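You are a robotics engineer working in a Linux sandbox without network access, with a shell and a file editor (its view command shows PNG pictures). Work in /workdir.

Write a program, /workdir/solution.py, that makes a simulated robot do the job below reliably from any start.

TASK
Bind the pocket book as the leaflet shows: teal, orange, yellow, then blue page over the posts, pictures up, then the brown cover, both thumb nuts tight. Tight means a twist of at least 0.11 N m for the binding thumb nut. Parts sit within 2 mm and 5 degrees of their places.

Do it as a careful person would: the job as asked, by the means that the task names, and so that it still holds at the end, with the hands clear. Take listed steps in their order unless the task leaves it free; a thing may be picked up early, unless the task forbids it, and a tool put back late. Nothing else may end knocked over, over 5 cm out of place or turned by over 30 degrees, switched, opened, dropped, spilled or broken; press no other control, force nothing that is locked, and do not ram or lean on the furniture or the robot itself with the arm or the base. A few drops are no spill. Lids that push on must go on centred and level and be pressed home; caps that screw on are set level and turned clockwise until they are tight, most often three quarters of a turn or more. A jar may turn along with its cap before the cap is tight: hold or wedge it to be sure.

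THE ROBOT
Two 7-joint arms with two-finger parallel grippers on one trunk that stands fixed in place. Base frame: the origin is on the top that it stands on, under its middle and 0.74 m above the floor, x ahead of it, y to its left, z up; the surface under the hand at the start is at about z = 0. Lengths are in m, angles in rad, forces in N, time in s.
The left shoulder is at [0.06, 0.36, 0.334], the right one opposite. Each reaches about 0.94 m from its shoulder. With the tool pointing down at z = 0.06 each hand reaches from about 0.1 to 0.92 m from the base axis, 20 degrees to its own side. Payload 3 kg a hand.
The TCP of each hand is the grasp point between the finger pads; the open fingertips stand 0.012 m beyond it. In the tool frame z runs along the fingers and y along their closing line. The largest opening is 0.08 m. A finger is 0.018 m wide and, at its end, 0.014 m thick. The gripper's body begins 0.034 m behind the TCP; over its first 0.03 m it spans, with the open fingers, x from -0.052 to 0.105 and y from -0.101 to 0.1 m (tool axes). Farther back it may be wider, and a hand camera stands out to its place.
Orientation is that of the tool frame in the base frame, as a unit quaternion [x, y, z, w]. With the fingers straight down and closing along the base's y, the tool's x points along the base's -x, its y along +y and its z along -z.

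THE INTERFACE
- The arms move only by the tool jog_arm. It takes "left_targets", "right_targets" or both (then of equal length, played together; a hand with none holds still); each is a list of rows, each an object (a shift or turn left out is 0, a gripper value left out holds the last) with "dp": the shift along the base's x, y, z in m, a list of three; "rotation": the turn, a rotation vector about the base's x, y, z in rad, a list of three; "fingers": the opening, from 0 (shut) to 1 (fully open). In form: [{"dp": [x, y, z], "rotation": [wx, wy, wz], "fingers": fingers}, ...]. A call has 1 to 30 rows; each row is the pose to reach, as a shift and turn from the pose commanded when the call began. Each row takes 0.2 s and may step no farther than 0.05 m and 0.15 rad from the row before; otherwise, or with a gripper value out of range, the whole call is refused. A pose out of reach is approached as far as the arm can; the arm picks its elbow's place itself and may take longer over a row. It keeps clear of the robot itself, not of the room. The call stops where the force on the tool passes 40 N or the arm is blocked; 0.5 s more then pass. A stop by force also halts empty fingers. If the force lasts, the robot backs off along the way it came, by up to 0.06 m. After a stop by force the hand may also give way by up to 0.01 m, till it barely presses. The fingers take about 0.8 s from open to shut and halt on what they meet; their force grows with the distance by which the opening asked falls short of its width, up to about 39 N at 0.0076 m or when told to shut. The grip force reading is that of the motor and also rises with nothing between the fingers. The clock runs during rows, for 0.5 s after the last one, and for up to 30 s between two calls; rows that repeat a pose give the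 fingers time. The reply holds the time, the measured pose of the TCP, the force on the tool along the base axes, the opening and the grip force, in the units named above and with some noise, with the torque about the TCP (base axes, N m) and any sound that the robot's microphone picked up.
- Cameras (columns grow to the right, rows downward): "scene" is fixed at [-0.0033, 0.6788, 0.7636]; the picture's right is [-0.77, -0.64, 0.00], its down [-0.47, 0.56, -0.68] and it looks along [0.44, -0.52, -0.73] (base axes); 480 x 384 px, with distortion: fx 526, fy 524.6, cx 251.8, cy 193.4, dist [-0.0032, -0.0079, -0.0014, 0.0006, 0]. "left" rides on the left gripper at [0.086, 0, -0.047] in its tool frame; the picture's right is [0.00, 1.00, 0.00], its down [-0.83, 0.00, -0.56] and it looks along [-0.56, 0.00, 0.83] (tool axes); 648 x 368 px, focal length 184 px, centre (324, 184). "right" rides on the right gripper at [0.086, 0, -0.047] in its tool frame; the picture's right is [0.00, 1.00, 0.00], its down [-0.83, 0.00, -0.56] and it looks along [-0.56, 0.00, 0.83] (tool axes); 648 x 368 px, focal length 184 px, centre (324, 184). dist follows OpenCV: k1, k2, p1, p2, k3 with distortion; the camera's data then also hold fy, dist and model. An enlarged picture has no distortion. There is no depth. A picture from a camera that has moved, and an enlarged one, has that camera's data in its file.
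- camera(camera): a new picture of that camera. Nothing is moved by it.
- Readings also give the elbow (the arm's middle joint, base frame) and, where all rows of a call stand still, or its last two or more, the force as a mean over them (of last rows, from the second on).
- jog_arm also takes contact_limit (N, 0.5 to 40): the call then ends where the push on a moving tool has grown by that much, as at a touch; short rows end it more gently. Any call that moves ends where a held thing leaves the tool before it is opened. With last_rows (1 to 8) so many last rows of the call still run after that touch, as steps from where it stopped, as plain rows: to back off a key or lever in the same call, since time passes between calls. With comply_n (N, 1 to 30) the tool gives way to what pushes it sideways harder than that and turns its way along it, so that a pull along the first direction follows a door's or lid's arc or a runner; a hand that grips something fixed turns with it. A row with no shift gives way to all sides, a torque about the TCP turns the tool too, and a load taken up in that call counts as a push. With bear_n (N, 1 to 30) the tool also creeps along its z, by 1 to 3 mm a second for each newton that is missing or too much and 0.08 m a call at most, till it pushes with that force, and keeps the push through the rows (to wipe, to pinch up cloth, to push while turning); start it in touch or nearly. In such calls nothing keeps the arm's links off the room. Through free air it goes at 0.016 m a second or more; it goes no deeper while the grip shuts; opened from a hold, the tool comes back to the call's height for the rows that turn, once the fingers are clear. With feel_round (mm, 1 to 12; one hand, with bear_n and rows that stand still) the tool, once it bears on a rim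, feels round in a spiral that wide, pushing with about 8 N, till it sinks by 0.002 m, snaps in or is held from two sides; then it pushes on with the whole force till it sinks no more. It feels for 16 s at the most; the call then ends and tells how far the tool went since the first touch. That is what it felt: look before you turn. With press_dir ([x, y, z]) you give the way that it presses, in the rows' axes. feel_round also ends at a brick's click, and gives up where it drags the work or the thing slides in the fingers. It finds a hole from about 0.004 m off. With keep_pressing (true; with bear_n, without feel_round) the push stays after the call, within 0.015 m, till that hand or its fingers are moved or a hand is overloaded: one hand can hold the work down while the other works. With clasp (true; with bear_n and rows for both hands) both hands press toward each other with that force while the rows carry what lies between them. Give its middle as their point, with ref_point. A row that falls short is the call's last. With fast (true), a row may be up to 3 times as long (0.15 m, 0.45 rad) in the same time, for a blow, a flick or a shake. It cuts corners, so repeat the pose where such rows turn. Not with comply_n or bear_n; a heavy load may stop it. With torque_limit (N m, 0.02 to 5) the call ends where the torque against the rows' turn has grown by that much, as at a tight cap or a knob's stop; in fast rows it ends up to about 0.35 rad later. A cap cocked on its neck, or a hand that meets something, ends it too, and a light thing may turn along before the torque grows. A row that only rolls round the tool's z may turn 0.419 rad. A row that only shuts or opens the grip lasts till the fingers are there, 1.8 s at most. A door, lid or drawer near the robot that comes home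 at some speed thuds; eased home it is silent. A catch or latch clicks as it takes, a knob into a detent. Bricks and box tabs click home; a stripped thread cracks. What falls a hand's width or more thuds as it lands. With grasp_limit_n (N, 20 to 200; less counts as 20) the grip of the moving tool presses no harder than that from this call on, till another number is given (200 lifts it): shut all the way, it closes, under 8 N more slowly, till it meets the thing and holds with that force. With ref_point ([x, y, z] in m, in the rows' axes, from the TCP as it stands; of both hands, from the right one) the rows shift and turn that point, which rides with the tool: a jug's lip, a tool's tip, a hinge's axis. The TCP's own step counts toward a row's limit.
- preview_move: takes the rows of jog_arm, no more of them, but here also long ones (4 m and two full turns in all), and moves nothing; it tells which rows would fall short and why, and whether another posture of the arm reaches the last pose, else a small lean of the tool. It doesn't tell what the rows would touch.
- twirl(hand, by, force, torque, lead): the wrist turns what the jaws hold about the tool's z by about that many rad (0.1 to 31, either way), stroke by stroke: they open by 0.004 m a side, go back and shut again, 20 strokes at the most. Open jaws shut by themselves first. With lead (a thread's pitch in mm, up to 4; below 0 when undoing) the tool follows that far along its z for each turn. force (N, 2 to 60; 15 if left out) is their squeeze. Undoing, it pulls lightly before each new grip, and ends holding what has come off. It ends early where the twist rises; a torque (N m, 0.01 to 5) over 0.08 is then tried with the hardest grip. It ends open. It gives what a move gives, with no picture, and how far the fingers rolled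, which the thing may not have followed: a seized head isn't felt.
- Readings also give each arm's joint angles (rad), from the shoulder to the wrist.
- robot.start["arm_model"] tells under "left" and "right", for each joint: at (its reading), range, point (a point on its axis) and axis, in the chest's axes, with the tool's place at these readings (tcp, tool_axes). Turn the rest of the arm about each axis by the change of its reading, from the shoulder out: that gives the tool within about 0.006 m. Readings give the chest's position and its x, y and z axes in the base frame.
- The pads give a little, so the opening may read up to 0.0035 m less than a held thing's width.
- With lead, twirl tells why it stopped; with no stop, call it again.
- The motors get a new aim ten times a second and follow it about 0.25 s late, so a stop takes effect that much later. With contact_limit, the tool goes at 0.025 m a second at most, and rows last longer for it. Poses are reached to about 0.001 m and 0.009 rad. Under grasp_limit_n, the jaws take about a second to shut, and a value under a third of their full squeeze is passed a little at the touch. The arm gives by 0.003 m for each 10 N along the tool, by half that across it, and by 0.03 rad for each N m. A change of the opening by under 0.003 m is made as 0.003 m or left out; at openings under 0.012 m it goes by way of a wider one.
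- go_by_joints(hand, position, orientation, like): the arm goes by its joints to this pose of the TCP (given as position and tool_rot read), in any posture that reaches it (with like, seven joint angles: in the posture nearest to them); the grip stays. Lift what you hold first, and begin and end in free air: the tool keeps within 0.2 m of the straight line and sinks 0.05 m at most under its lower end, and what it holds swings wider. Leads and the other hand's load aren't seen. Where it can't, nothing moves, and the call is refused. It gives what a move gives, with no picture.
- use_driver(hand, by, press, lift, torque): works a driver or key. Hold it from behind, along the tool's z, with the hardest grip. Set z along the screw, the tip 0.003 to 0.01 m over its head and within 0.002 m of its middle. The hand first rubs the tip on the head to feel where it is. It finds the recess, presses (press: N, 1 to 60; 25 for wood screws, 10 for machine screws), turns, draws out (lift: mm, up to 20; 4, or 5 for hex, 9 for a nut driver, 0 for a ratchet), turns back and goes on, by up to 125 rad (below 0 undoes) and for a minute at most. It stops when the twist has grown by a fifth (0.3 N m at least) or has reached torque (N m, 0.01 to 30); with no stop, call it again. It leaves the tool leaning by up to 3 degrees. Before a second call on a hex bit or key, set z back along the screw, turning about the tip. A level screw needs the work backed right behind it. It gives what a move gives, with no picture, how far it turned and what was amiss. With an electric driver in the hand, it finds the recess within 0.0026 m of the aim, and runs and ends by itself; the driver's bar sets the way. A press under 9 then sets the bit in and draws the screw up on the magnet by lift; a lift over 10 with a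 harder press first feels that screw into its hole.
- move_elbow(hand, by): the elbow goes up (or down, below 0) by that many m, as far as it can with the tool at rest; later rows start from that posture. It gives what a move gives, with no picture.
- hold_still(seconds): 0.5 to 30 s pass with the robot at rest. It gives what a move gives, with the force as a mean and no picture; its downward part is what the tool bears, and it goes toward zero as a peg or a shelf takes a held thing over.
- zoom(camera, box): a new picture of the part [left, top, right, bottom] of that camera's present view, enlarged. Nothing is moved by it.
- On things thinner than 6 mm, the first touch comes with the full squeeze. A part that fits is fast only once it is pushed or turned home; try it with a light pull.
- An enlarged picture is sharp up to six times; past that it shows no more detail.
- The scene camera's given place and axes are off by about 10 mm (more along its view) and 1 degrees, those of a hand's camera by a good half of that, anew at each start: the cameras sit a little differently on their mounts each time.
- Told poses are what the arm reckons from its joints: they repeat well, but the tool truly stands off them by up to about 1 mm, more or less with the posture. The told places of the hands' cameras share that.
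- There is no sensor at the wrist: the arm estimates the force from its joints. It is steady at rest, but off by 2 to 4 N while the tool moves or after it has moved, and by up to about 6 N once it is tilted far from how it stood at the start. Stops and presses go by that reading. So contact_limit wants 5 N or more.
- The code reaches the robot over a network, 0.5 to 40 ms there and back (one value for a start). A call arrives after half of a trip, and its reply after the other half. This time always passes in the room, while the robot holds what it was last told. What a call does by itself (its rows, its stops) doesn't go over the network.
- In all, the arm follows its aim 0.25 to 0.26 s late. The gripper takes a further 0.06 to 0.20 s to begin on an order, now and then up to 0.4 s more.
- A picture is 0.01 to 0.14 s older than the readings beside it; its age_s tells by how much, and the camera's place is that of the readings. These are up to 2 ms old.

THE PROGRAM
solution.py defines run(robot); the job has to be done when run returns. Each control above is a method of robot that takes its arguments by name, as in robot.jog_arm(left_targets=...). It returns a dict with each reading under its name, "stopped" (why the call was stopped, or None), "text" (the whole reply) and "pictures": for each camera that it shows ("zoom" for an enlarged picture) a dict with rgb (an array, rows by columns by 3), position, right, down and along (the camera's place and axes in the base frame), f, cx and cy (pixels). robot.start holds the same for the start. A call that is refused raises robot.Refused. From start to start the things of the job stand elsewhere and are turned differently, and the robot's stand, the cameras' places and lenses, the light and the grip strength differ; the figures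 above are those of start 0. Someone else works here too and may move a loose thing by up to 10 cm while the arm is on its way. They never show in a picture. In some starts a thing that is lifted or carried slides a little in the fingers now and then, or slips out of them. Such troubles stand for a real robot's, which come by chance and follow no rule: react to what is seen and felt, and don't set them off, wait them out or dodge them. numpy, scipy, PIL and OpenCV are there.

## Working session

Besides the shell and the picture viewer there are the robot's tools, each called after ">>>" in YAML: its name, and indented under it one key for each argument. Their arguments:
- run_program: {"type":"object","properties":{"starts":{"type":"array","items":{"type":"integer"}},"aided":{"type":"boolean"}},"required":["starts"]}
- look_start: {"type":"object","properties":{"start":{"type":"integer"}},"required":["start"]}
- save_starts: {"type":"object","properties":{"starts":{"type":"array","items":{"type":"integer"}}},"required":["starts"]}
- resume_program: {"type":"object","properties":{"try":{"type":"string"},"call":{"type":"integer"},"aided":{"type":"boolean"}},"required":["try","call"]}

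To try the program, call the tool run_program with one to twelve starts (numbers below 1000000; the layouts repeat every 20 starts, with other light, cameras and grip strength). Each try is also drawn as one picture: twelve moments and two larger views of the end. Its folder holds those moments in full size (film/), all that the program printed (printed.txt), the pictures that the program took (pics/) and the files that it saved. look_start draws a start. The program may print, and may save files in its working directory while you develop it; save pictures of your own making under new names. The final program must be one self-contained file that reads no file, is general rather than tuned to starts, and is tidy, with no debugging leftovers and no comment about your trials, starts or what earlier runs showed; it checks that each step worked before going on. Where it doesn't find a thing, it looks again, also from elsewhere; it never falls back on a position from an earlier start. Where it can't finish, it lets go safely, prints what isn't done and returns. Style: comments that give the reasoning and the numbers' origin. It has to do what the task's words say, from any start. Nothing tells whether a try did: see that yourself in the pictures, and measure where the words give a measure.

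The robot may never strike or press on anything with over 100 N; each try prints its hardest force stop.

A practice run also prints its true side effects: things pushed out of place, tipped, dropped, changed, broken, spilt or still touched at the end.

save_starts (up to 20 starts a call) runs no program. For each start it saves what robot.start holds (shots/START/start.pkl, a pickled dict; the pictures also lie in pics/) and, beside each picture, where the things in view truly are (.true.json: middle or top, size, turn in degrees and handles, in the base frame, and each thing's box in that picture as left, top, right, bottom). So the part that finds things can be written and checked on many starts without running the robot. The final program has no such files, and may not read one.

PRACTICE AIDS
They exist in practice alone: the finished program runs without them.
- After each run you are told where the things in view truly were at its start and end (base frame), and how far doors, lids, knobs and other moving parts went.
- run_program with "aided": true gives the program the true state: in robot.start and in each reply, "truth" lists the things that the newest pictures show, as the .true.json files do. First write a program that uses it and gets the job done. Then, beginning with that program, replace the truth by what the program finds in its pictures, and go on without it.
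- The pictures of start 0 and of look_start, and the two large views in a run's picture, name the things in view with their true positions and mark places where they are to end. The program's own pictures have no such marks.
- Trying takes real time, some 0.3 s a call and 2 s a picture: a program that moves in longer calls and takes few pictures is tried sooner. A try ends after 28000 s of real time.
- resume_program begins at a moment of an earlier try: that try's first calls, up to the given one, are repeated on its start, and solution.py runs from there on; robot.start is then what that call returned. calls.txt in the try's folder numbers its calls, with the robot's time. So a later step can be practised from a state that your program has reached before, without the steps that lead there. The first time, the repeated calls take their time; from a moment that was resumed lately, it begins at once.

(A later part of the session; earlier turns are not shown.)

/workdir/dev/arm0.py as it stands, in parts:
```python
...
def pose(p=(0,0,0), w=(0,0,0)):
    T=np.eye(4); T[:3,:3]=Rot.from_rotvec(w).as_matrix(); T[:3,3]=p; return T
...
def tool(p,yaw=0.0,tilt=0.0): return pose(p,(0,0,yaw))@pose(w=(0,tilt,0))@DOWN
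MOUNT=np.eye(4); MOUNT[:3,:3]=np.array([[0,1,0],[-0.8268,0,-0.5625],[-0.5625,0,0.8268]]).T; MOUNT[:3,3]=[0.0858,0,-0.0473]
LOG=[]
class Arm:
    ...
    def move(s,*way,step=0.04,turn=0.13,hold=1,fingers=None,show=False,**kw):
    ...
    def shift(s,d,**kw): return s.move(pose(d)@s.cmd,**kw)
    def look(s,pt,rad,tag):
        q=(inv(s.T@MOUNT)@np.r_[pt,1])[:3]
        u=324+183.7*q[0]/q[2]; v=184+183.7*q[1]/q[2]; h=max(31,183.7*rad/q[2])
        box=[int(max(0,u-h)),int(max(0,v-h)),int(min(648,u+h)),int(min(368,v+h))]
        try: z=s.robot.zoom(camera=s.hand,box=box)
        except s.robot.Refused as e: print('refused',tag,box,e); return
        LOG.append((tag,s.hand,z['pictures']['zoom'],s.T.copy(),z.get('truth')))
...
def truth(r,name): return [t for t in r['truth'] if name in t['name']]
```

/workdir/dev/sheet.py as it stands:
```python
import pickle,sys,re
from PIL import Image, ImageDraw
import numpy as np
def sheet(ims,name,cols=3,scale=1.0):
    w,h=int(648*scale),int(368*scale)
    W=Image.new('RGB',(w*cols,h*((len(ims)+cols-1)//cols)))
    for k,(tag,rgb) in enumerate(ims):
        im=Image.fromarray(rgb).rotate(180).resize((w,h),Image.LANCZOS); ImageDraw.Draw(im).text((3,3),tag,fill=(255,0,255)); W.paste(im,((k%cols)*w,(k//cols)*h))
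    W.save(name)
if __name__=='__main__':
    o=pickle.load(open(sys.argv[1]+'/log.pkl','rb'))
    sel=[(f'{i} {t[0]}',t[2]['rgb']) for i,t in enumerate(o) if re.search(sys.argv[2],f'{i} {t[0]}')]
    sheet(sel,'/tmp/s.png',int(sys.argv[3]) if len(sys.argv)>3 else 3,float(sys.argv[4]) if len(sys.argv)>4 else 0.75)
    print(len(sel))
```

>>> run_program:
  starts: [0]
  aided: true

```text
start 0: the program ran to its end; ended at 95 s after 82 calls; force stops 0; side effects: none; picture: runs/005_start0/film.png
truly, at the start (base frame, m): back cover with posts middle [0.32, 0.125, 0.033], turned -90.0 degrees; teal tabbed page middle [0.32, 0.307, 0.019], turned -90.0 degrees; orange tabbed page middle [0.32, -0.065, 0.019], turned -90.0 degrees; yellow tabbed page middle [0.32, 0.391, 0.019], turned -90.0 degrees; blue tabbed page middle [0.32, 0.019, 0.019], turned -90.0 degrees; brown front cover middle [0.32, 0.227, 0.019], turned -90.0 degrees; binding thumb nut middle [0.309, -0.173, 0.016], turned -158.0 degrees; binding thumb nut middle [0.399, -0.151, 0.016], turned 45.0 degrees; binding leaflet middle [0.608, 0.069, 0.133], turned -89.0 degrees; binding project board middle [0.32, 0.125, 0.01], turned -90.0 degrees
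truly, at the end (base frame, m): back cover with posts middle [0.32, 0.125, 0.033], turned -90.0 degrees; teal tabbed page middle [0.32, 0.121, 0.025], turned -90.0 degrees; orange tabbed page middle [0.321, 0.121, 0.028], turned -90.0 degrees; yellow tabbed page middle [0.319, 0.122, 0.031], turned -90.0 degrees; blue tabbed page middle [0.316, 0.062, 0.019], turned -89.0 degrees; brown front cover middle [0.32, 0.125, 0.034], turned -90.0 degrees; binding thumb nut middle [0.309, -0.173, 0.016], turned -158.0 degrees; binding thumb nut middle [0.399, -0.151, 0.016], turned 45.0 degrees; binding project board middle [0.32, 0.125, 0.01], turned -90.0 degrees; binding leaflet middle [0.608, 0.069, 0.133], turned -89.0 degrees
.8 -0.9 -0.6] Tq [0.05, 0.09, 0.05] w 0.0722 0.1 None t 65.9
left at [306.2  22.9  29.1] err [ 0.2 -0.1  0.1] [2.5  1.12 1.32] F [ 0.74 -0.88 -0.58] Tq [0.06, 0.1, 0.04] w 0.0513 18.8 None t 68.7
left at [306.5  23.5  69.1] err [0.5 0.5 0.1] [2.5  1.12 1.32] F [-0.4 -0.7 -2.1] Tq [-0.09, 0.18, -0.19] w 0.0513 19.0 None t 70.5
left at [306.3 125.   68.7] err [ 0.3  0.  -0.3] [ 1.32 -1.39 -2.5 ] F [-0.3 -1.8 -2.3] Tq [0.09, 0.19, -0.12] w 0.0324 0.0 stopped in row 4 (left hand): the held thing left the tool; the commanded pose is now the measured one t 72.1
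left at [306.2 124.9  60.2] err [-0.1 -0.1 -0.5] [0.  2.5 0. ] F [-1.2 -1.2 -1.2] Tq [0.13, 0.04, 0.0] w 0.0016 0.0 None t 73.3
left at [306.6 125.1  47.5] err [0.3 0.1 0.3] [0.  2.5 0. ] F [-0.4 -0.6 -1.4] Tq [0.02, 0.12, 0.02] w 0.0 30.1 None t 76.1
left at [306.6 125.1  47.5] err [0.3 0.1 0.3] [0.  2.5 0. ] F [-0.36 -0.66 -1.33] Tq [0.03, 0.11, 0.02] w 0.0718 0.0 None t 78.1
[{'name': 'blue tabbed page', 'centre': [0.316, 0.062, 0.019], 'size': [0.06, 0.12, 0.003], 'yaw': -89.0, 'tilt': 19, 'foot_top_z': [0.007, 0.032]}] [{'name': 'back cover with posts', 'centre': [0.32, 0.125, 0.033], 'size': [0.052, 0.12, 0.027], 'yaw': -90.0, 'tilt': 0, 'foot_top_z': [0.019, 0.047]}]
left at [306.1 227.   28.7] err [ 0.1  0.  -0.3] [ 1.32  1.12 -2.5 ] F [-1.5 -0.5 -0.7] Tq [0.13, 0.05, 0.07] w 0.0718 0.0 None t 82.4
left at [306.1 226.9  28.7] err [ 0.1 -0.1 -0.3] [ 1.32  1.12 -2.5 ] F [-1.3  -0.55 -0.67] Tq [0.14, 0.07, 0.06] w 0.0514 17.2 None t 85.2
left at [306.  226.9  68.6] err [ 0.  -0.1 -0.4] [ 1.32  1.12 -2.5 ] F [-1.4 -1.1 -2.5] Tq [0.05, 0.08, -0.23] w 0.0514 17.7 None t 87.0
left at [305.7 124.4  69.1] err [-0.3 -0.6  0.1] [ 1.32  1.12 -2.5 ] F [ 0.2 -1.  -1.9] Tq [0.04, 0.24, -0.02] w 0.0514 17.1 None t 88.4
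left at [306.5 125.1  60.9] err [ 0.5  0.1 -0.1] [ 1.32  1.12 -2.5 ] F [-0.7 -0.9  0. ] Tq [0.04, 0.02, 0.06] w 0.0514 16.9 None t 89.6
left at [306.2 125.1  50.5] err [0.2 0.1 0. ] [ 1.32  1.12 -2.5 ] F [ 0.  -1.5 -1.7] Tq [0.11, 0.18, -0.04] w 0.0514 17.9 None t 91.9
left at [306.2 125.1  50.5] err [0.2 0.1 0. ] [ 1.32  1.12 -2.5 ] F [ 0.03 -1.49 -1.45] Tq [0.1, 0.17, -0.01] w 0.0724 0.1 None t 93.7
[{'name': 'brown front cover', 'centre': [0.32, 0.125, 0.034], 'size': [0.052, 0.12, 0.004], 'yaw': -90.0, 'tilt': 0, 'foot_top_z': [0.032, 0.036]}] [{'name': 'back cover with posts', 'centre': [0.32, 0.125, 0.033], 'size': [0.052, 0.12, 0.027], 'yaw': -90.0, 'tilt': 0, 'foot_top_z': [0.019, 0.047]}]
```

```bash
cd /workdir; cut -c1-220 runs/005_start0/printed.txt | head -24; python3 dev/sheet.py runs/005_start0 'teal|side|brown_d' 3 0.75
```

```text
left at [319.8 310.7  28.7] err [-0.2 -0.3 -0.3] [0.59 3.03 1.91] F [ 0.6 -0.8 -3.4] Tq [0.15, 0.33, 0.04] w 0.0721 0.1 None t 9.6
left at [319.9 310.8  28.7] err [-0.1 -0.2 -0.3] [0.59 1.12 1.91] F [ 0.71 -0.74 -3.52] Tq [0.13, 0.35, 0.04] w 0.0514 17.0 None t 12.5
left at [319.6 310.9  68.5] err [-0.4 -0.1 -0.5] [0.59 1.12 1.91] F [ 0.1 -1.5 -1. ] Tq [0.12, 0.13, -0.29] w 0.0514 17.0 None t 14.3
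left at [319.4 124.3  68.9] err [-0.6 -0.7 -0.1] [0.59 1.12 1.91] F [-0.5  0.9 -1.6] Tq [-0.07, 0.27, -0.07] w 0.0514 16.9 None t 16.1
left at [319.9 124.7  61.4] err [-0.1 -0.3  0.4] [0.59 1.12 1.91] F [-0.3 -0.9 -1.7] Tq [0.08, 0.07, -0.12] w 0.0514 16.9 None t 17.4
left at [319.9 124.9  38.7] err [-0.1 -0.1  0.2] [0.59 1.12 1.91] F [-0.7 -1.3 -2.9] Tq [0.19, 0.24, -0.12] w 0.0514 17.1 None t 21.1
left at [319.9 124.9  38.7] err [-0.1 -0.1  0.2] [0.59 1.12 1.91] F [-0.74 -1.36 -2.77] Tq [0.19, 0.22, -0.11] w 0.0724 0.1 None t 22.8
[{'name': 'teal tabbed page', 'centre': [0.32, 0.121, 0.025], 'size': [0.06, 0.12, 0.003], 'yaw': -90.0, 'tilt': 0, 'foot_top_z': [0.023, 0.026]}] [{'name': 'back cover with posts', 'centre': [0.32, 0.125, 0.033], 'size'
left at [332.5 -61.   28.9] err [-0.5  0.  -0.1] [2.5  1.12 1.32] F [ 0.  -1.2 -0.6] Tq [0.09, 0.12, -0.05] w 0.0724 0.0 None t 31.6
left at [332.6 -61.   28.9] err [-0.4  0.  -0.1] [2.5  1.12 1.32] F [-0.06 -1.39 -0.63] Tq [0.12, 0.11, -0.07] w 0.0513 18.9 None t 34.4
left at [333.1 -60.9  68.8] err [ 0.1  0.1 -0.2] [0.59 1.12 1.91] F [-0.8 -0.4 -2.4] Tq [0.07, 0.09, -0.16] w 0.0513 19.2 None t 36.2
left at [332.8 124.9  68.6] err [-0.2 -0.1 -0.4] [2.5  1.12 1.32] F [-0.8 -2.2 -1.8] Tq [0.27, 0.08, -0.26] w 0.0513 18.9 None t 38.0
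left at [332.6 124.8  61.2] err [-0.4 -0.2  0.2] [0.59 1.12 1.91] F [ 0.2 -0.6 -1.1] Tq [0.0, 0.09, -0.06] w 0.0513 19.0 None t 39.2
left at [333.1 124.9  41.4] err [ 0.1 -0.1 -0.1] [2.5  1.12 1.32] F [-0.9  0.  -1.3] Tq [0.0, 0.06, -0.08] w 0.0513 18.7 None t 42.8
left at [333.1 124.9  41.4] err [ 0.1 -0.1 -0.1] [2.5  1.12 1.32] F [-0.97 -0.01 -1.12] Tq [-0.02, 0.05, -0.07] w 0.0723 0.1 None t 44.4
[{'name': 'orange tabbed page', 'centre': [0.321, 0.121, 0.028], 'size': [0.06, 0.12, 0.003], 'yaw': -90.0, 'tilt': 0, 'foot_top_z': [0.026, 0.029]}] [{'name': 'back cover with posts', 'centre': [0.32, 0.125, 0.033], 'si
left at [334.1 390.8  29.2] err [ 0.1 -0.2  0.2] [0.59 1.12 1.91] F [-0.6  0.1 -1.5] Tq [-0.02, 0.12, -0.09] w 0.0723 0.0 None t 49.5
left at [334.1 390.8  29.2] err [ 0.1 -0.2  0.2] [0.59 1.12 1.91] F [-0.66  0.07 -1.31] Tq [-0.01, 0.1, -0.09] w 0.0592 17.9 None t 52.1
left at [333.8 390.9  68.8] err [-0.2 -0.1 -0.2] [0.59 3.03 1.91] F [-2.1 -0.6 -3.3] Tq [-0.02, 0.05, -0.18] w 0.0592 18.2 None t 53.9
left at [333.8 120.7  69. ] err [-0.2 -0.3  0. ] [0.59 1.12 1.91] F [-0.4 -0.6 -1.3] Tq [0.05, 0.19, -0.15] w 0.0592 17.9 None t 56.1
left at [333.3 120.9  60.6] err [-0.7 -0.1 -0.4] [0.59 1.12 1.91] F [-0.5 -1.3 -1.1] Tq [0.17, 0.11, -0.03] w 0.0592 17.7 None t 57.3
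left at [333.5 121.   50.3] err [-0.5  0.   5.8] [0.59 1.12 1.91] F [-1.6 -0.4 -1.4] Tq [0.1, 0.11, 0.02] w 0.0592 17.9 stopped in row 10 (left hand): the force on the tool changed by as much as was asked; the commanded 
left at [333.5 121.   50.3] err [0. 0. 0.] [0. 0. 0.] F [-1.5  -0.35 -1.78] Tq [0.08, 0.1, 0.02] w 0.0722 0.0 None t 61.6
[{'name': 'yellow tabbed page', 'centre': [0.319, 0.122, 0.031], 'size': [0.06, 0.12, 0.003], 'yaw': -90.0, 'tilt': 0, 'foot_top_z': [0.029, 0.032]}] [{'name': 'back cover with posts', 'centre': [0.32, 0.125, 0.033], 'si
12
```

View /tmp/s.png

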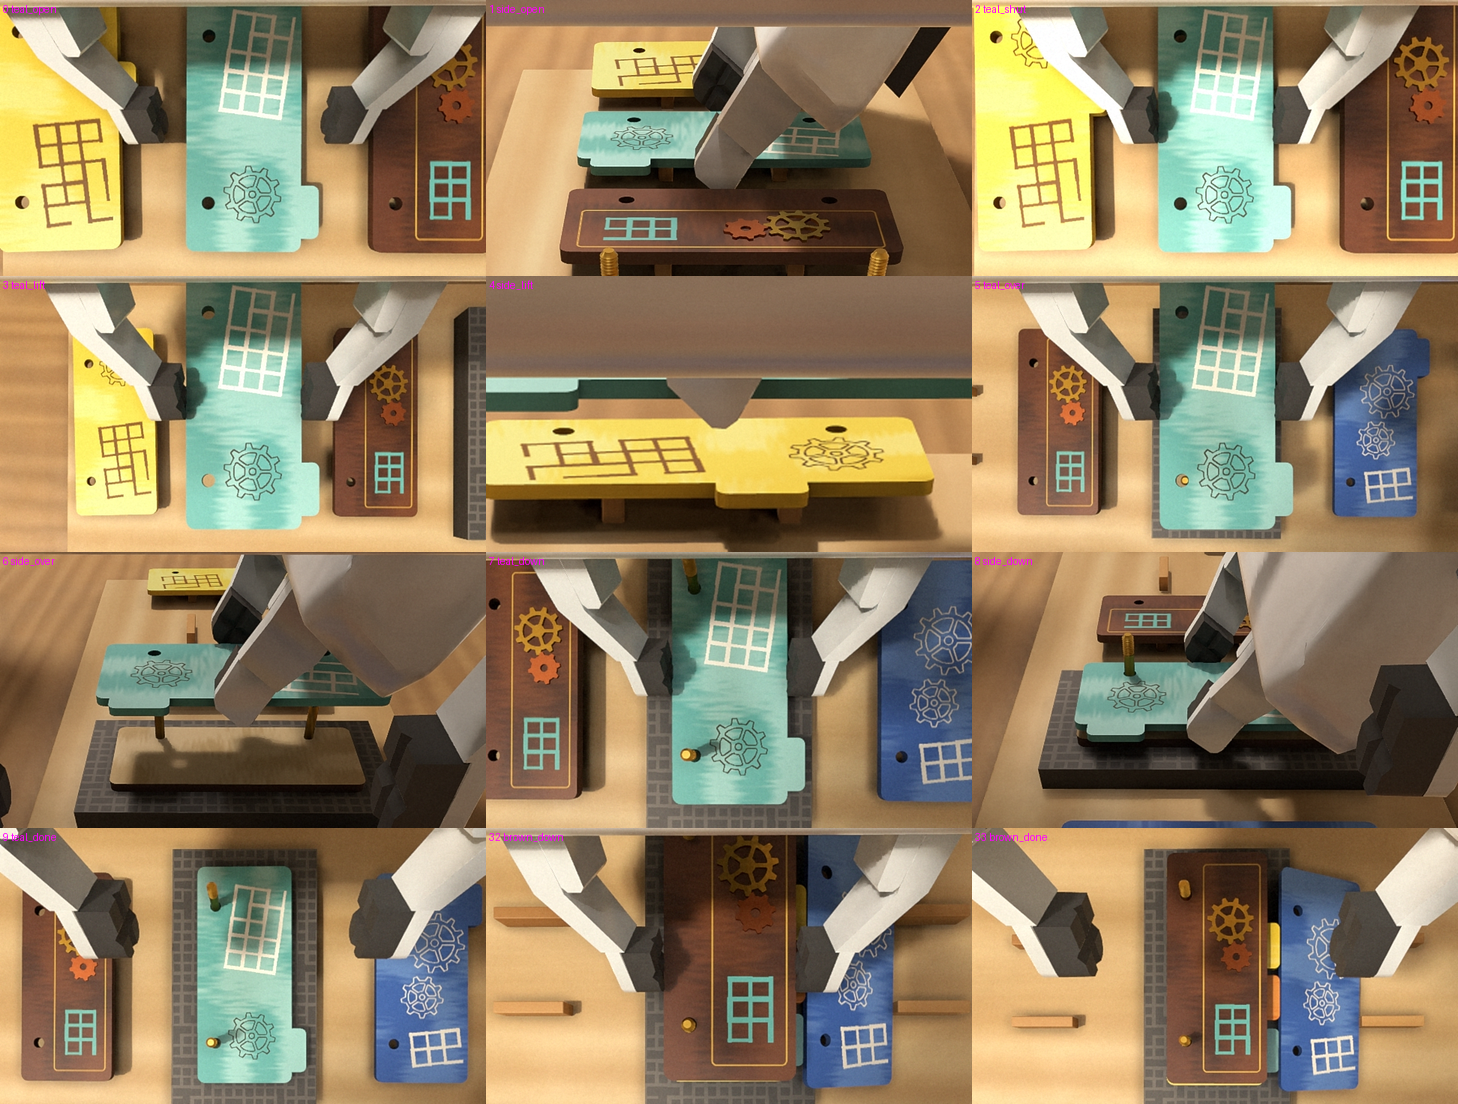

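```bash
cd /workdir
python3 dev/sheet.py runs/005_start0 'blue|yellow_(over|down|done)' 3 0.7; cat runs/005_start0/calls.txt | tr '\n' ';' | cut -c1-1800
```

```text
9
1 2.8 s jog_arm;2 6.9 s jog_arm;3 8.1 s jog_arm;4 9.6 s jog_arm;5 9.7 s zoom;6 9.7 s zoom;7 12.5 s jog_arm;8 12.5 s zoom;9 14.3 s jog_arm;10 14.3 s zoom;11 14.4 s zoom;12 16.1 s jog_arm;13 16.2 s zoom;14 16.2 s zoom;15 17.4 s jog_arm;16 21.1 s jog_arm;17 21.2 s zoom;18 21.2 s zoom;19 22.8 s jog_arm;20 24.2 s jog_arm;21 24.2 s zoom;22 28.4 s jog_arm;23 30.1 s jog_arm;24 31.6 s jog_arm;25 31.7 s zoom;26 34.4 s jog_arm;27 34.5 s zoom;28 36.2 s jog_arm;29 36.3 s zoom;30 38.0 s jog_arm;31 38.1 s zoom;32 39.2 s jog_arm;33 42.8 s jog_arm;34 42.9 s zoom;35 44.4 s jog_arm;36 45.8 s jog_arm;37 45.8 s zoom;38 48.0 s jog_arm;39 49.5 s jog_arm;40 49.6 s zoom;41 52.1 s jog_arm;42 52.2 s zoom;43 53.9 s jog_arm;44 54.0 s zoom;45 56.1 s jog_arm;46 56.2 s zoom;47 57.3 s jog_arm;48 59.8 s jog_arm;49 59.9 s zoom;50 61.6 s jog_arm;51 63.0 s jog_arm;52 63.0 s zoom;53 64.4 s jog_arm;54 65.9 s jog_arm;55 66.0 s zoom;56 68.7 s jog_arm;57 68.8 s zoom;58 70.5 s jog_arm;59 70.6 s zoom;60 72.1 s jog_arm;61 72.2 s zoom;62 73.3 s jog_arm;63 76.1 s jog_arm;64 76.1 s zoom;65 78.1 s jog_arm;66 79.4 s jog_arm;67 79.5 s zoom;68 80.8 s jog_arm;69 82.4 s jog_arm;70 82.4 s zoom;71 85.2 s jog_arm;72 85.2 s zoom;73 87.0 s jog_arm;74 87.0 s zoom;75 88.4 s jog_arm;76 88.4 s zoom;77 89.6 s jog_arm;78 91.9 s jog_arm;79 92.0 s zoom;80 93.7 s jog_arm;81 95.1 s jog_arm;82 95.1 s zoom;
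```

View /tmp/s.png

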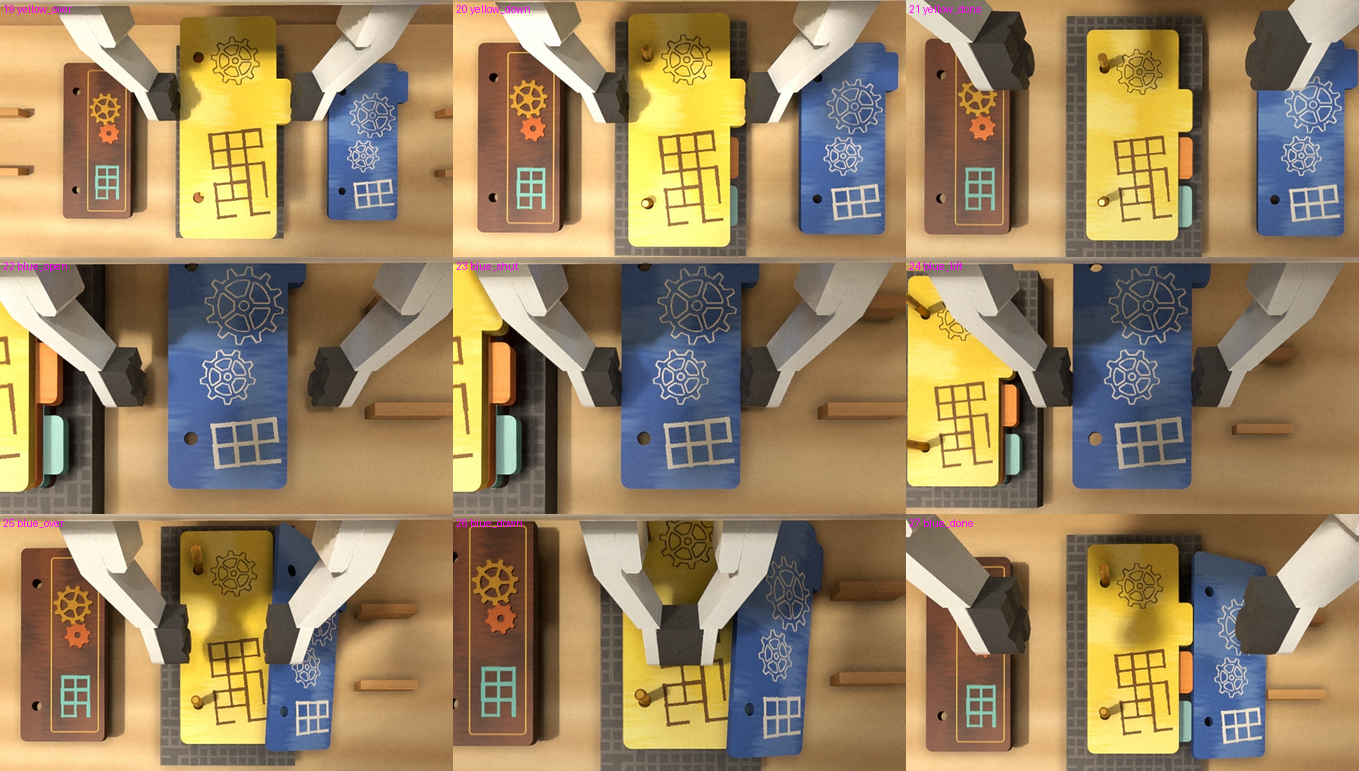

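```bash
cd /workdir; cat > dev/e5.py <<'EOF'
def run(robot):
    L,R=Arm(robot,'left'),Arm(robot,'right')
    try:
        L.move(tool([0.44,0.31,0.34]),tool([0.36,0.311,0.12],0,0.6))
        R.move(tool([0.45,-0.3,0.4],0))
        for name,y,gx,gy,top in (('teal',.311,0,0,.020),('orange',-.061,0.013,0,.020),('yellow',.395,0.014,-0.004,.020),('blue',.023,-0.014,0,.020),('brown',.227,-0.014,0,.021)):
            k=['teal','orange','yellow','blue','brown'].index(name)
            g=np.array([0.32+gx,y+gy,0.014+0.015])
            L.move(tool(g+[0,0,0.06],0,0.6),fingers=0.9)
            L.move(tool(g,0,0.6),step=0.015)
            L.move(L.cmd,fingers=0,grasp_limit_n=30,hold=5,show=True)
            L.shift([0,0,0.036],step=0.01)
            L.shift([0,0.125-y,0],step=0.012)
            L.shift([0,0,-0.004],step=0.004)
            L.shift([0,0,-0.032+0.006+0.003*k+0.0035],step=0.0015,contact_limit=6)
            L.move(L.cmd,fingers=0.9,hold=3)
            L.shift([0,0,0.06],step=0.02)
            print(truth(L.r,name))
        L.move(tool([0.36,0.4,0.2],0,0.6))
        R.move(tool([0.40,-0.15,0.3]),tool([0.399,-0.151,0.07]),fingers=0.6)
        R.move(tool([0.399,-0.151,0.024]),step=0.015,show=True)
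        R.move(R.cmd,fingers=0,grasp_limit_n=30,hold=5,show=True)
        R.shift([0,0,0.05],step=0.01,show=True)
        R.look(R.T[:3,3]-[0,0,0.01],0.02,'nut_held')
        R.move(tool([0.358,0.141,0.074]),step=0.015,show=True)
        R.look(R.T[:3,3]-[0,0,0.015],0.025,'nut_over')
        R.shift([0,0,-0.008],step=0.004,show=True)
        R.shift([0,0,-0.010],step=0.0005,contact_limit=5,show=True)
        R.look(R.T[:3,3]-[0,0,0.015],0.025,'nut_touch')
        print(truth(R.r,'nut'),truth(R.r,'back'))
    finally:
        pickle.dump(LOG,open('log.pkl','wb'))
EOF
cat dev/arm0.py dev/e5.py > solution.py
```

```text
(no output)
```

>>> run_program:
  starts: [0]
  aided: true

```text
start 0: the program ran to its end; ended at 114 s after 58 calls; force stops 0; side effects: bk back is still touched; picture: runs/006_start0/film.png
truly, at the start (base frame, m): back cover with posts middle [0.32, 0.125, 0.033], turned -90.0 degrees; teal tabbed page middle [0.32, 0.307, 0.019], turned -90.0 degrees; orange tabbed page middle [0.32, -0.065, 0.019], turned -90.0 degrees; yellow tabbed page middle [0.32, 0.391, 0.019], turned -90.0 degrees; blue tabbed page middle [0.32, 0.019, 0.019], turned -90.0 degrees; brown front cover middle [0.32, 0.227, 0.019], turned -90.0 degrees; binding thumb nut middle [0.309, -0.173, 0.016], turned -158.0 degrees; binding thumb nut middle [0.399, -0.151, 0.016], turned 45.0 degrees; binding leaflet middle [0.608, 0.069, 0.133], turned -89.0 degrees; binding project board middle [0.32, 0.125, 0.01], turned -90.0 degrees
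truly, at the end (base frame, m): back cover with posts middle [0.32, 0.125, 0.033], turned -90.0 degrees; teal tabbed page middle [0.321, 0.121, 0.025], turned -90.0 degrees; orange tabbed page middle [0.321, 0.121, 0.028], turned -90.0 degrees; yellow tabbed page middle [0.318, 0.372, 0.017], turned -90.0 degrees; blue tabbed page middle [0.32, 0.121, 0.031], turned -90.0 degrees; brown front cover middle [0.32, 0.125, 0.034], turned -90.0 degrees; binding thumb nut middle [0.389, -0.074, 0.016], turned 42.0 degrees; binding project board middle [0.32, 0.125, 0.01], turned -90.0 degrees; binding leaflet middle [0.608, 0.069, 0.133], turned -89.0 degrees
z': [0.026, 0.029]}]
left at [334.4 390.9  29.2] err [ 0.4 -0.1  0.2] [0.   3.03 0.  ] F [-0.89 -0.48 -2.46] Tq [0.08, 0.19, -0.05] w 0.059 27.0 None t 48.3
left at [333.9 339.6  65. ] err [ -0.1 218.6   0. ] [-2.5  -1.39 -1.32] F [-1.   2.  -1.6] Tq [-0.14, 0.21, -0.07] w 0.0381 0.0 stopped in row 5 (left hand): the held thing left the tool; the commanded pose is now the measured one t 51.4
[{'name': 'yellow tabbed page', 'centre': [0.318, 0.372, 0.017], 'size': [0.06, 0.12, 0.003], 'yaw': -90.0, 'tilt': 13, 'foot_top_z': [0.009, 0.026]}]
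left at [305.4  23.1  28.8] err [-0.6  0.1 -0.2] [-2.5   1.12 -1.32] F [ 0.3  -0.2   0.11] Tq [0.04, 0.09, -0.03] w 0.0512 27.0 None t 65.4
[{'name': 'blue tabbed page', 'centre': [0.32, 0.121, 0.031], 'size': [0.06, 0.12, 0.003], 'yaw': -90.0, 'tilt': 0, 'foot_top_z': [0.029, 0.032]}]
left at [305.6 227.2  29.1] err [-0.4  0.2  0.1] [-2.5   1.12 -1.32] F [-1.25 -1.75 -2.21] Tq [0.14, 0.0, 0.0] w 0.0512 25.8 None t 81.5
[{'name': 'brown front cover', 'centre': [0.32, 0.125, 0.034], 'size': [0.052, 0.12, 0.004], 'yaw': -90.0, 'tilt': 0, 'foot_top_z': [0.032, 0.036]}]
right at [ 399.2 -151.    23.8] err [ 0.2  0.  -0.2] [0. 0. 0.] F [-3.3  0.9 -0.1] Tq [-0.09, -0.32, 0.16] w 0.048 0.0 None t 98.9
right at [ 399.5 -150.9   23.8] err [ 0.5  0.1 -0.2] [0. 0. 0.] F [-3.32  0.88  0.19] Tq [-0.08, -0.32, 0.16] w 0.0 8.5 None t 102.0
right at [ 399.  -151.    74.1] err [0.  0.  0.1] [0. 0. 0.] F [-1.3  1.7  0.5] Tq [-0.27, -0.13, 0.02] w 0.0 7.1 None t 104.0
right at [358.6 141.   73.8] err [ 0.6  0.  -0.2] [0. 0. 0.] F [ 0.2  0.1 -0.3] Tq [-0.08, -0.06, 0.02] w 0.0 7.1 None t 108.8
right at [358.1 141.4  65.7] err [ 0.1  0.4 -0.3] [0. 0. 0.] F [-1.4  0.5  0.9] Tq [-0.2, -0.22, 0.03] w 0.0 7.4 None t 110.0
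right at [358.3 141.7  58.8] err [0.3 0.7 2.8] [0. 0. 0.] F [-3.4 -0.8  2. ] Tq [-0.01, -0.46, 0.1] w 0.0 7.0 stopped in row 18 (right hand): the force on the tool changed by as much as was asked; the commanded pose now lies on the row's line, as far along as the tool got t 114.1
[{'name': 'binding thumb nut', 'centre': [0.309, -0.173, 0.016], 'size': [0.022, 0.022, 0.014], 'yaw': -158.0, 'tilt': 0, 'foot_top_z': [0.009, 0.023]}, {'name': 'binding thumb nut', 'centre': [0.389, -0.074, 0.016], 'size': [0.022, 0.022, 0.014], 'yaw': 42.0, 'tilt': 0, 'foot_top_z': [0.009, 0.023]}] [{'name': 'back cover with posts', 'centre': [0.32, 0.125, 0.033], 'size': [0.052, 0.12, 0.027], 'yaw': -90.0, 'tilt': 0, 'foot_top_z': [0.019, 0.047]}]
```

```bash
cd /workdir; cut -c1-250 runs/006_start0/printed.txt | head -12; tail -3 runs/006_start0/calls.txt; python3 dev/sheet.py runs/006_start0 'nut' 3 0.75
```

```text
left at [320.  310.7  29.4] err [ 0.  -0.3  0.4] [2.5  1.12 1.32] F [-2.   -0.71 -2.96] Tq [0.07, 0.18, -0.03] w 0.0512 26.5 None t 9.8
[{'name': 'teal tabbed page', 'centre': [0.321, 0.121, 0.025], 'size': [0.06, 0.12, 0.003], 'yaw': -90.0, 'tilt': 0, 'foot_top_z': [0.023, 0.026]}]
left at [332.6 -61.1  28.9] err [-0.4 -0.1 -0.1] [ 1.91  1.12 -0.59] F [ 0.31  0.96 -1.19] Tq [-0.09, 0.13, 0.18] w 0.0512 26.2 None t 29.4
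[{'name': 'orange tabbed page', 'centre': [0.321, 0.121, 0.028], 'size': [0.06, 0.12, 0.003], 'yaw': -90.0, 'tilt': 0, 'foot_top_z': [0.026, 0.029]}]
left at [334.4 390.9  29.2] err [ 0.4 -0.1  0.2] [0.   3.03 0.  ] F [-0.89 -0.48 -2.46] Tq [0.08, 0.19, -0.05] w 0.059 27.0 None t 48.3
left at [333.9 339.6  65. ] err [ -0.1 218.6   0. ] [-2.5  -1.39 -1.32] F [-1.   2.  -1.6] Tq [-0.14, 0.21, -0.07] w 0.0381 0.0 stopped in row 5 (left hand): the held thing left the tool; the commanded pose is now the measured one t 51.4
[{'name': 'yellow tabbed page', 'centre': [0.318, 0.372, 0.017], 'size': [0.06, 0.12, 0.003], 'yaw': -90.0, 'tilt': 13, 'foot_top_z': [0.009, 0.026]}]
left at [305.4  23.1  28.8] err [-0.6  0.1 -0.2] [-2.5   1.12 -1.32] F [ 0.3  -0.2   0.11] Tq [0.04, 0.09, -0.03] w 0.0512 27.0 None t 65.4
[{'name': 'blue tabbed page', 'centre': [0.32, 0.121, 0.031], 'size': [0.06, 0.12, 0.003], 'yaw': -90.0, 'tilt': 0, 'foot_top_z': [0.029, 0.032]}]
left at [305.6 227.2  29.1] err [-0.4  0.2  0.1] [-2.5   1.12 -1.32] F [-1.25 -1.75 -2.21] Tq [0.14, 0.0, 0.0] w 0.0512 25.8 None t 81.5
[{'name': 'brown front cover', 'centre': [0.32, 0.125, 0.034], 'size': [0.052, 0.12, 0.004], 'yaw': -90.0, 'tilt': 0, 'foot_top_z': [0.032, 0.036]}]
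right at [ 399.2 -151.    23.8] err [ 0.2  0.  -0.2] [0. 0. 0.] F [-3.3  0.9 -0.1] Tq [-0.09, -0.32, 0.16] w 0.048 0.0 None t 98.9
56 110.0 s jog_arm
57 114.1 s jog_arm
58 114.1 s zoom
3
```

View /tmp/s.png

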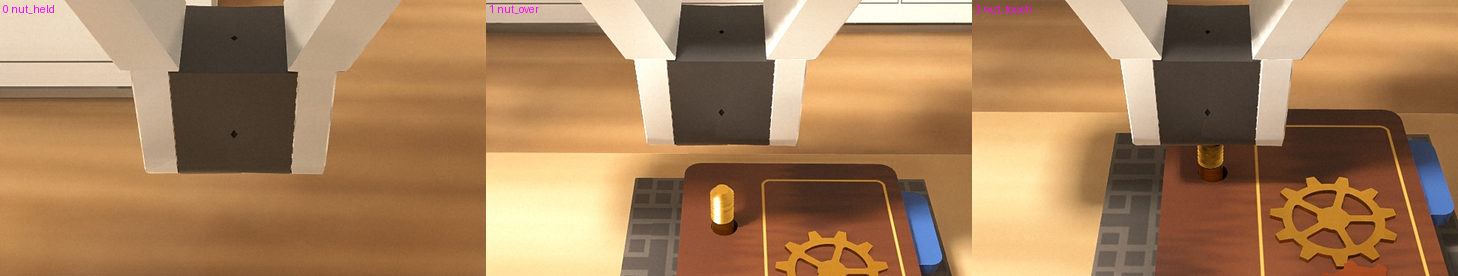

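```bash
cd /workdir; pip list 2>/dev/null | head -40
cat > dev/e6.py <<'EOF'
def campose(target,dist,yaw,tilt):
    T=tool([0,0,0],yaw,tilt); C=T@MOUNT
    T[:3,3]=np.array(target)-dist*C[:3,2]-C[:3,3]; return T
def wrist(hand,T):
    S=np.array([0.06,0.36 if hand=='left' else -0.36,0.334]); z=T[:3,2]
    d=T[:3,3]-0.207*z-S; a=d@z; return np.hypot(a,np.linalg.norm(d-a*z)-0.088)
def box(A,b,tag):
    z=A.robot.zoom(camera=A.hand,box=b); LOG.append((tag,A.hand,z['pictures']['zoom'],A.T.copy(),z.get('truth')))
def run(robot):
    L,R=Arm(robot,'left'),Arm(robot,'right')
    try:
        b=np.array(truth(robot.start,'back')[0]['centre']); b[2]=0.023
        up=lambda A: pose([0,0,0.36-A.cmd[2,3]])@A.cmd
        R.move(up(R),tool([0.45,-0.30,0.45]),step=0.049,hold=0)
        L.move(up(L),tool([0.445,0.1,0.32],0,0.6),step=0.049,turn=0.149)
        box(L,[24,50,348,234],'surveyR'); box(L,[300,50,624,234],'surveyL')
        az=np.arctan2(b[1]-0.36,b[0]-0.06)
        for yaw,tilt in ((az-0.6,0.6),(az,0.9),(az+0.7,0.6),(az,0.3)):
            T=campose(b,0.16,yaw,tilt); L.move(T,step=0.049,turn=0.149,show=True); print(wrist('left',T))
            L.look(b,0.08,'calL')
        nuts=[np.array(t['centre']) for t in truth(L.r,'nut')]
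        L.move(tool([0.40,0.36,0.25],0,0.6),step=0.049,turn=0.149,hold=0)
        R.move(tool([0.40,-0.12,0.25],0,0.6),step=0.049,turn=0.149)
        box(R,[108,20,540,266],'surveyN')
        for t in truth(R.r,'nut'):
            p=np.array(t['centre']); az=np.clip(np.arctan2(p[1]+0.36,p[0]-0.06),-0.3,1.3)
            if p[0]>b[0]+0.13: az=max(az,0.9)
            T=campose(p,0.15,az,0.6); print(t,wrist('right',T))
            R.move(T,step=0.049,turn=0.149,show=True); R.look(p,0.03,'nutTop')
            T=campose(p,0.15,az,0.1)
            if wrist('right',T)>0.235: R.move(T,step=0.049,turn=0.149,show=True); R.look(p,0.03,'nutSide')
            R.move(tool([0.38,-0.1,0.16],0.5,0.6),step=0.049,turn=0.149,hold=0)
    finally:
        pickle.dump(LOG,open('log.pkl','wb'))
EOF
cat dev/arm0.py dev/e6.py > solution.py
```

```text
(no output)
```

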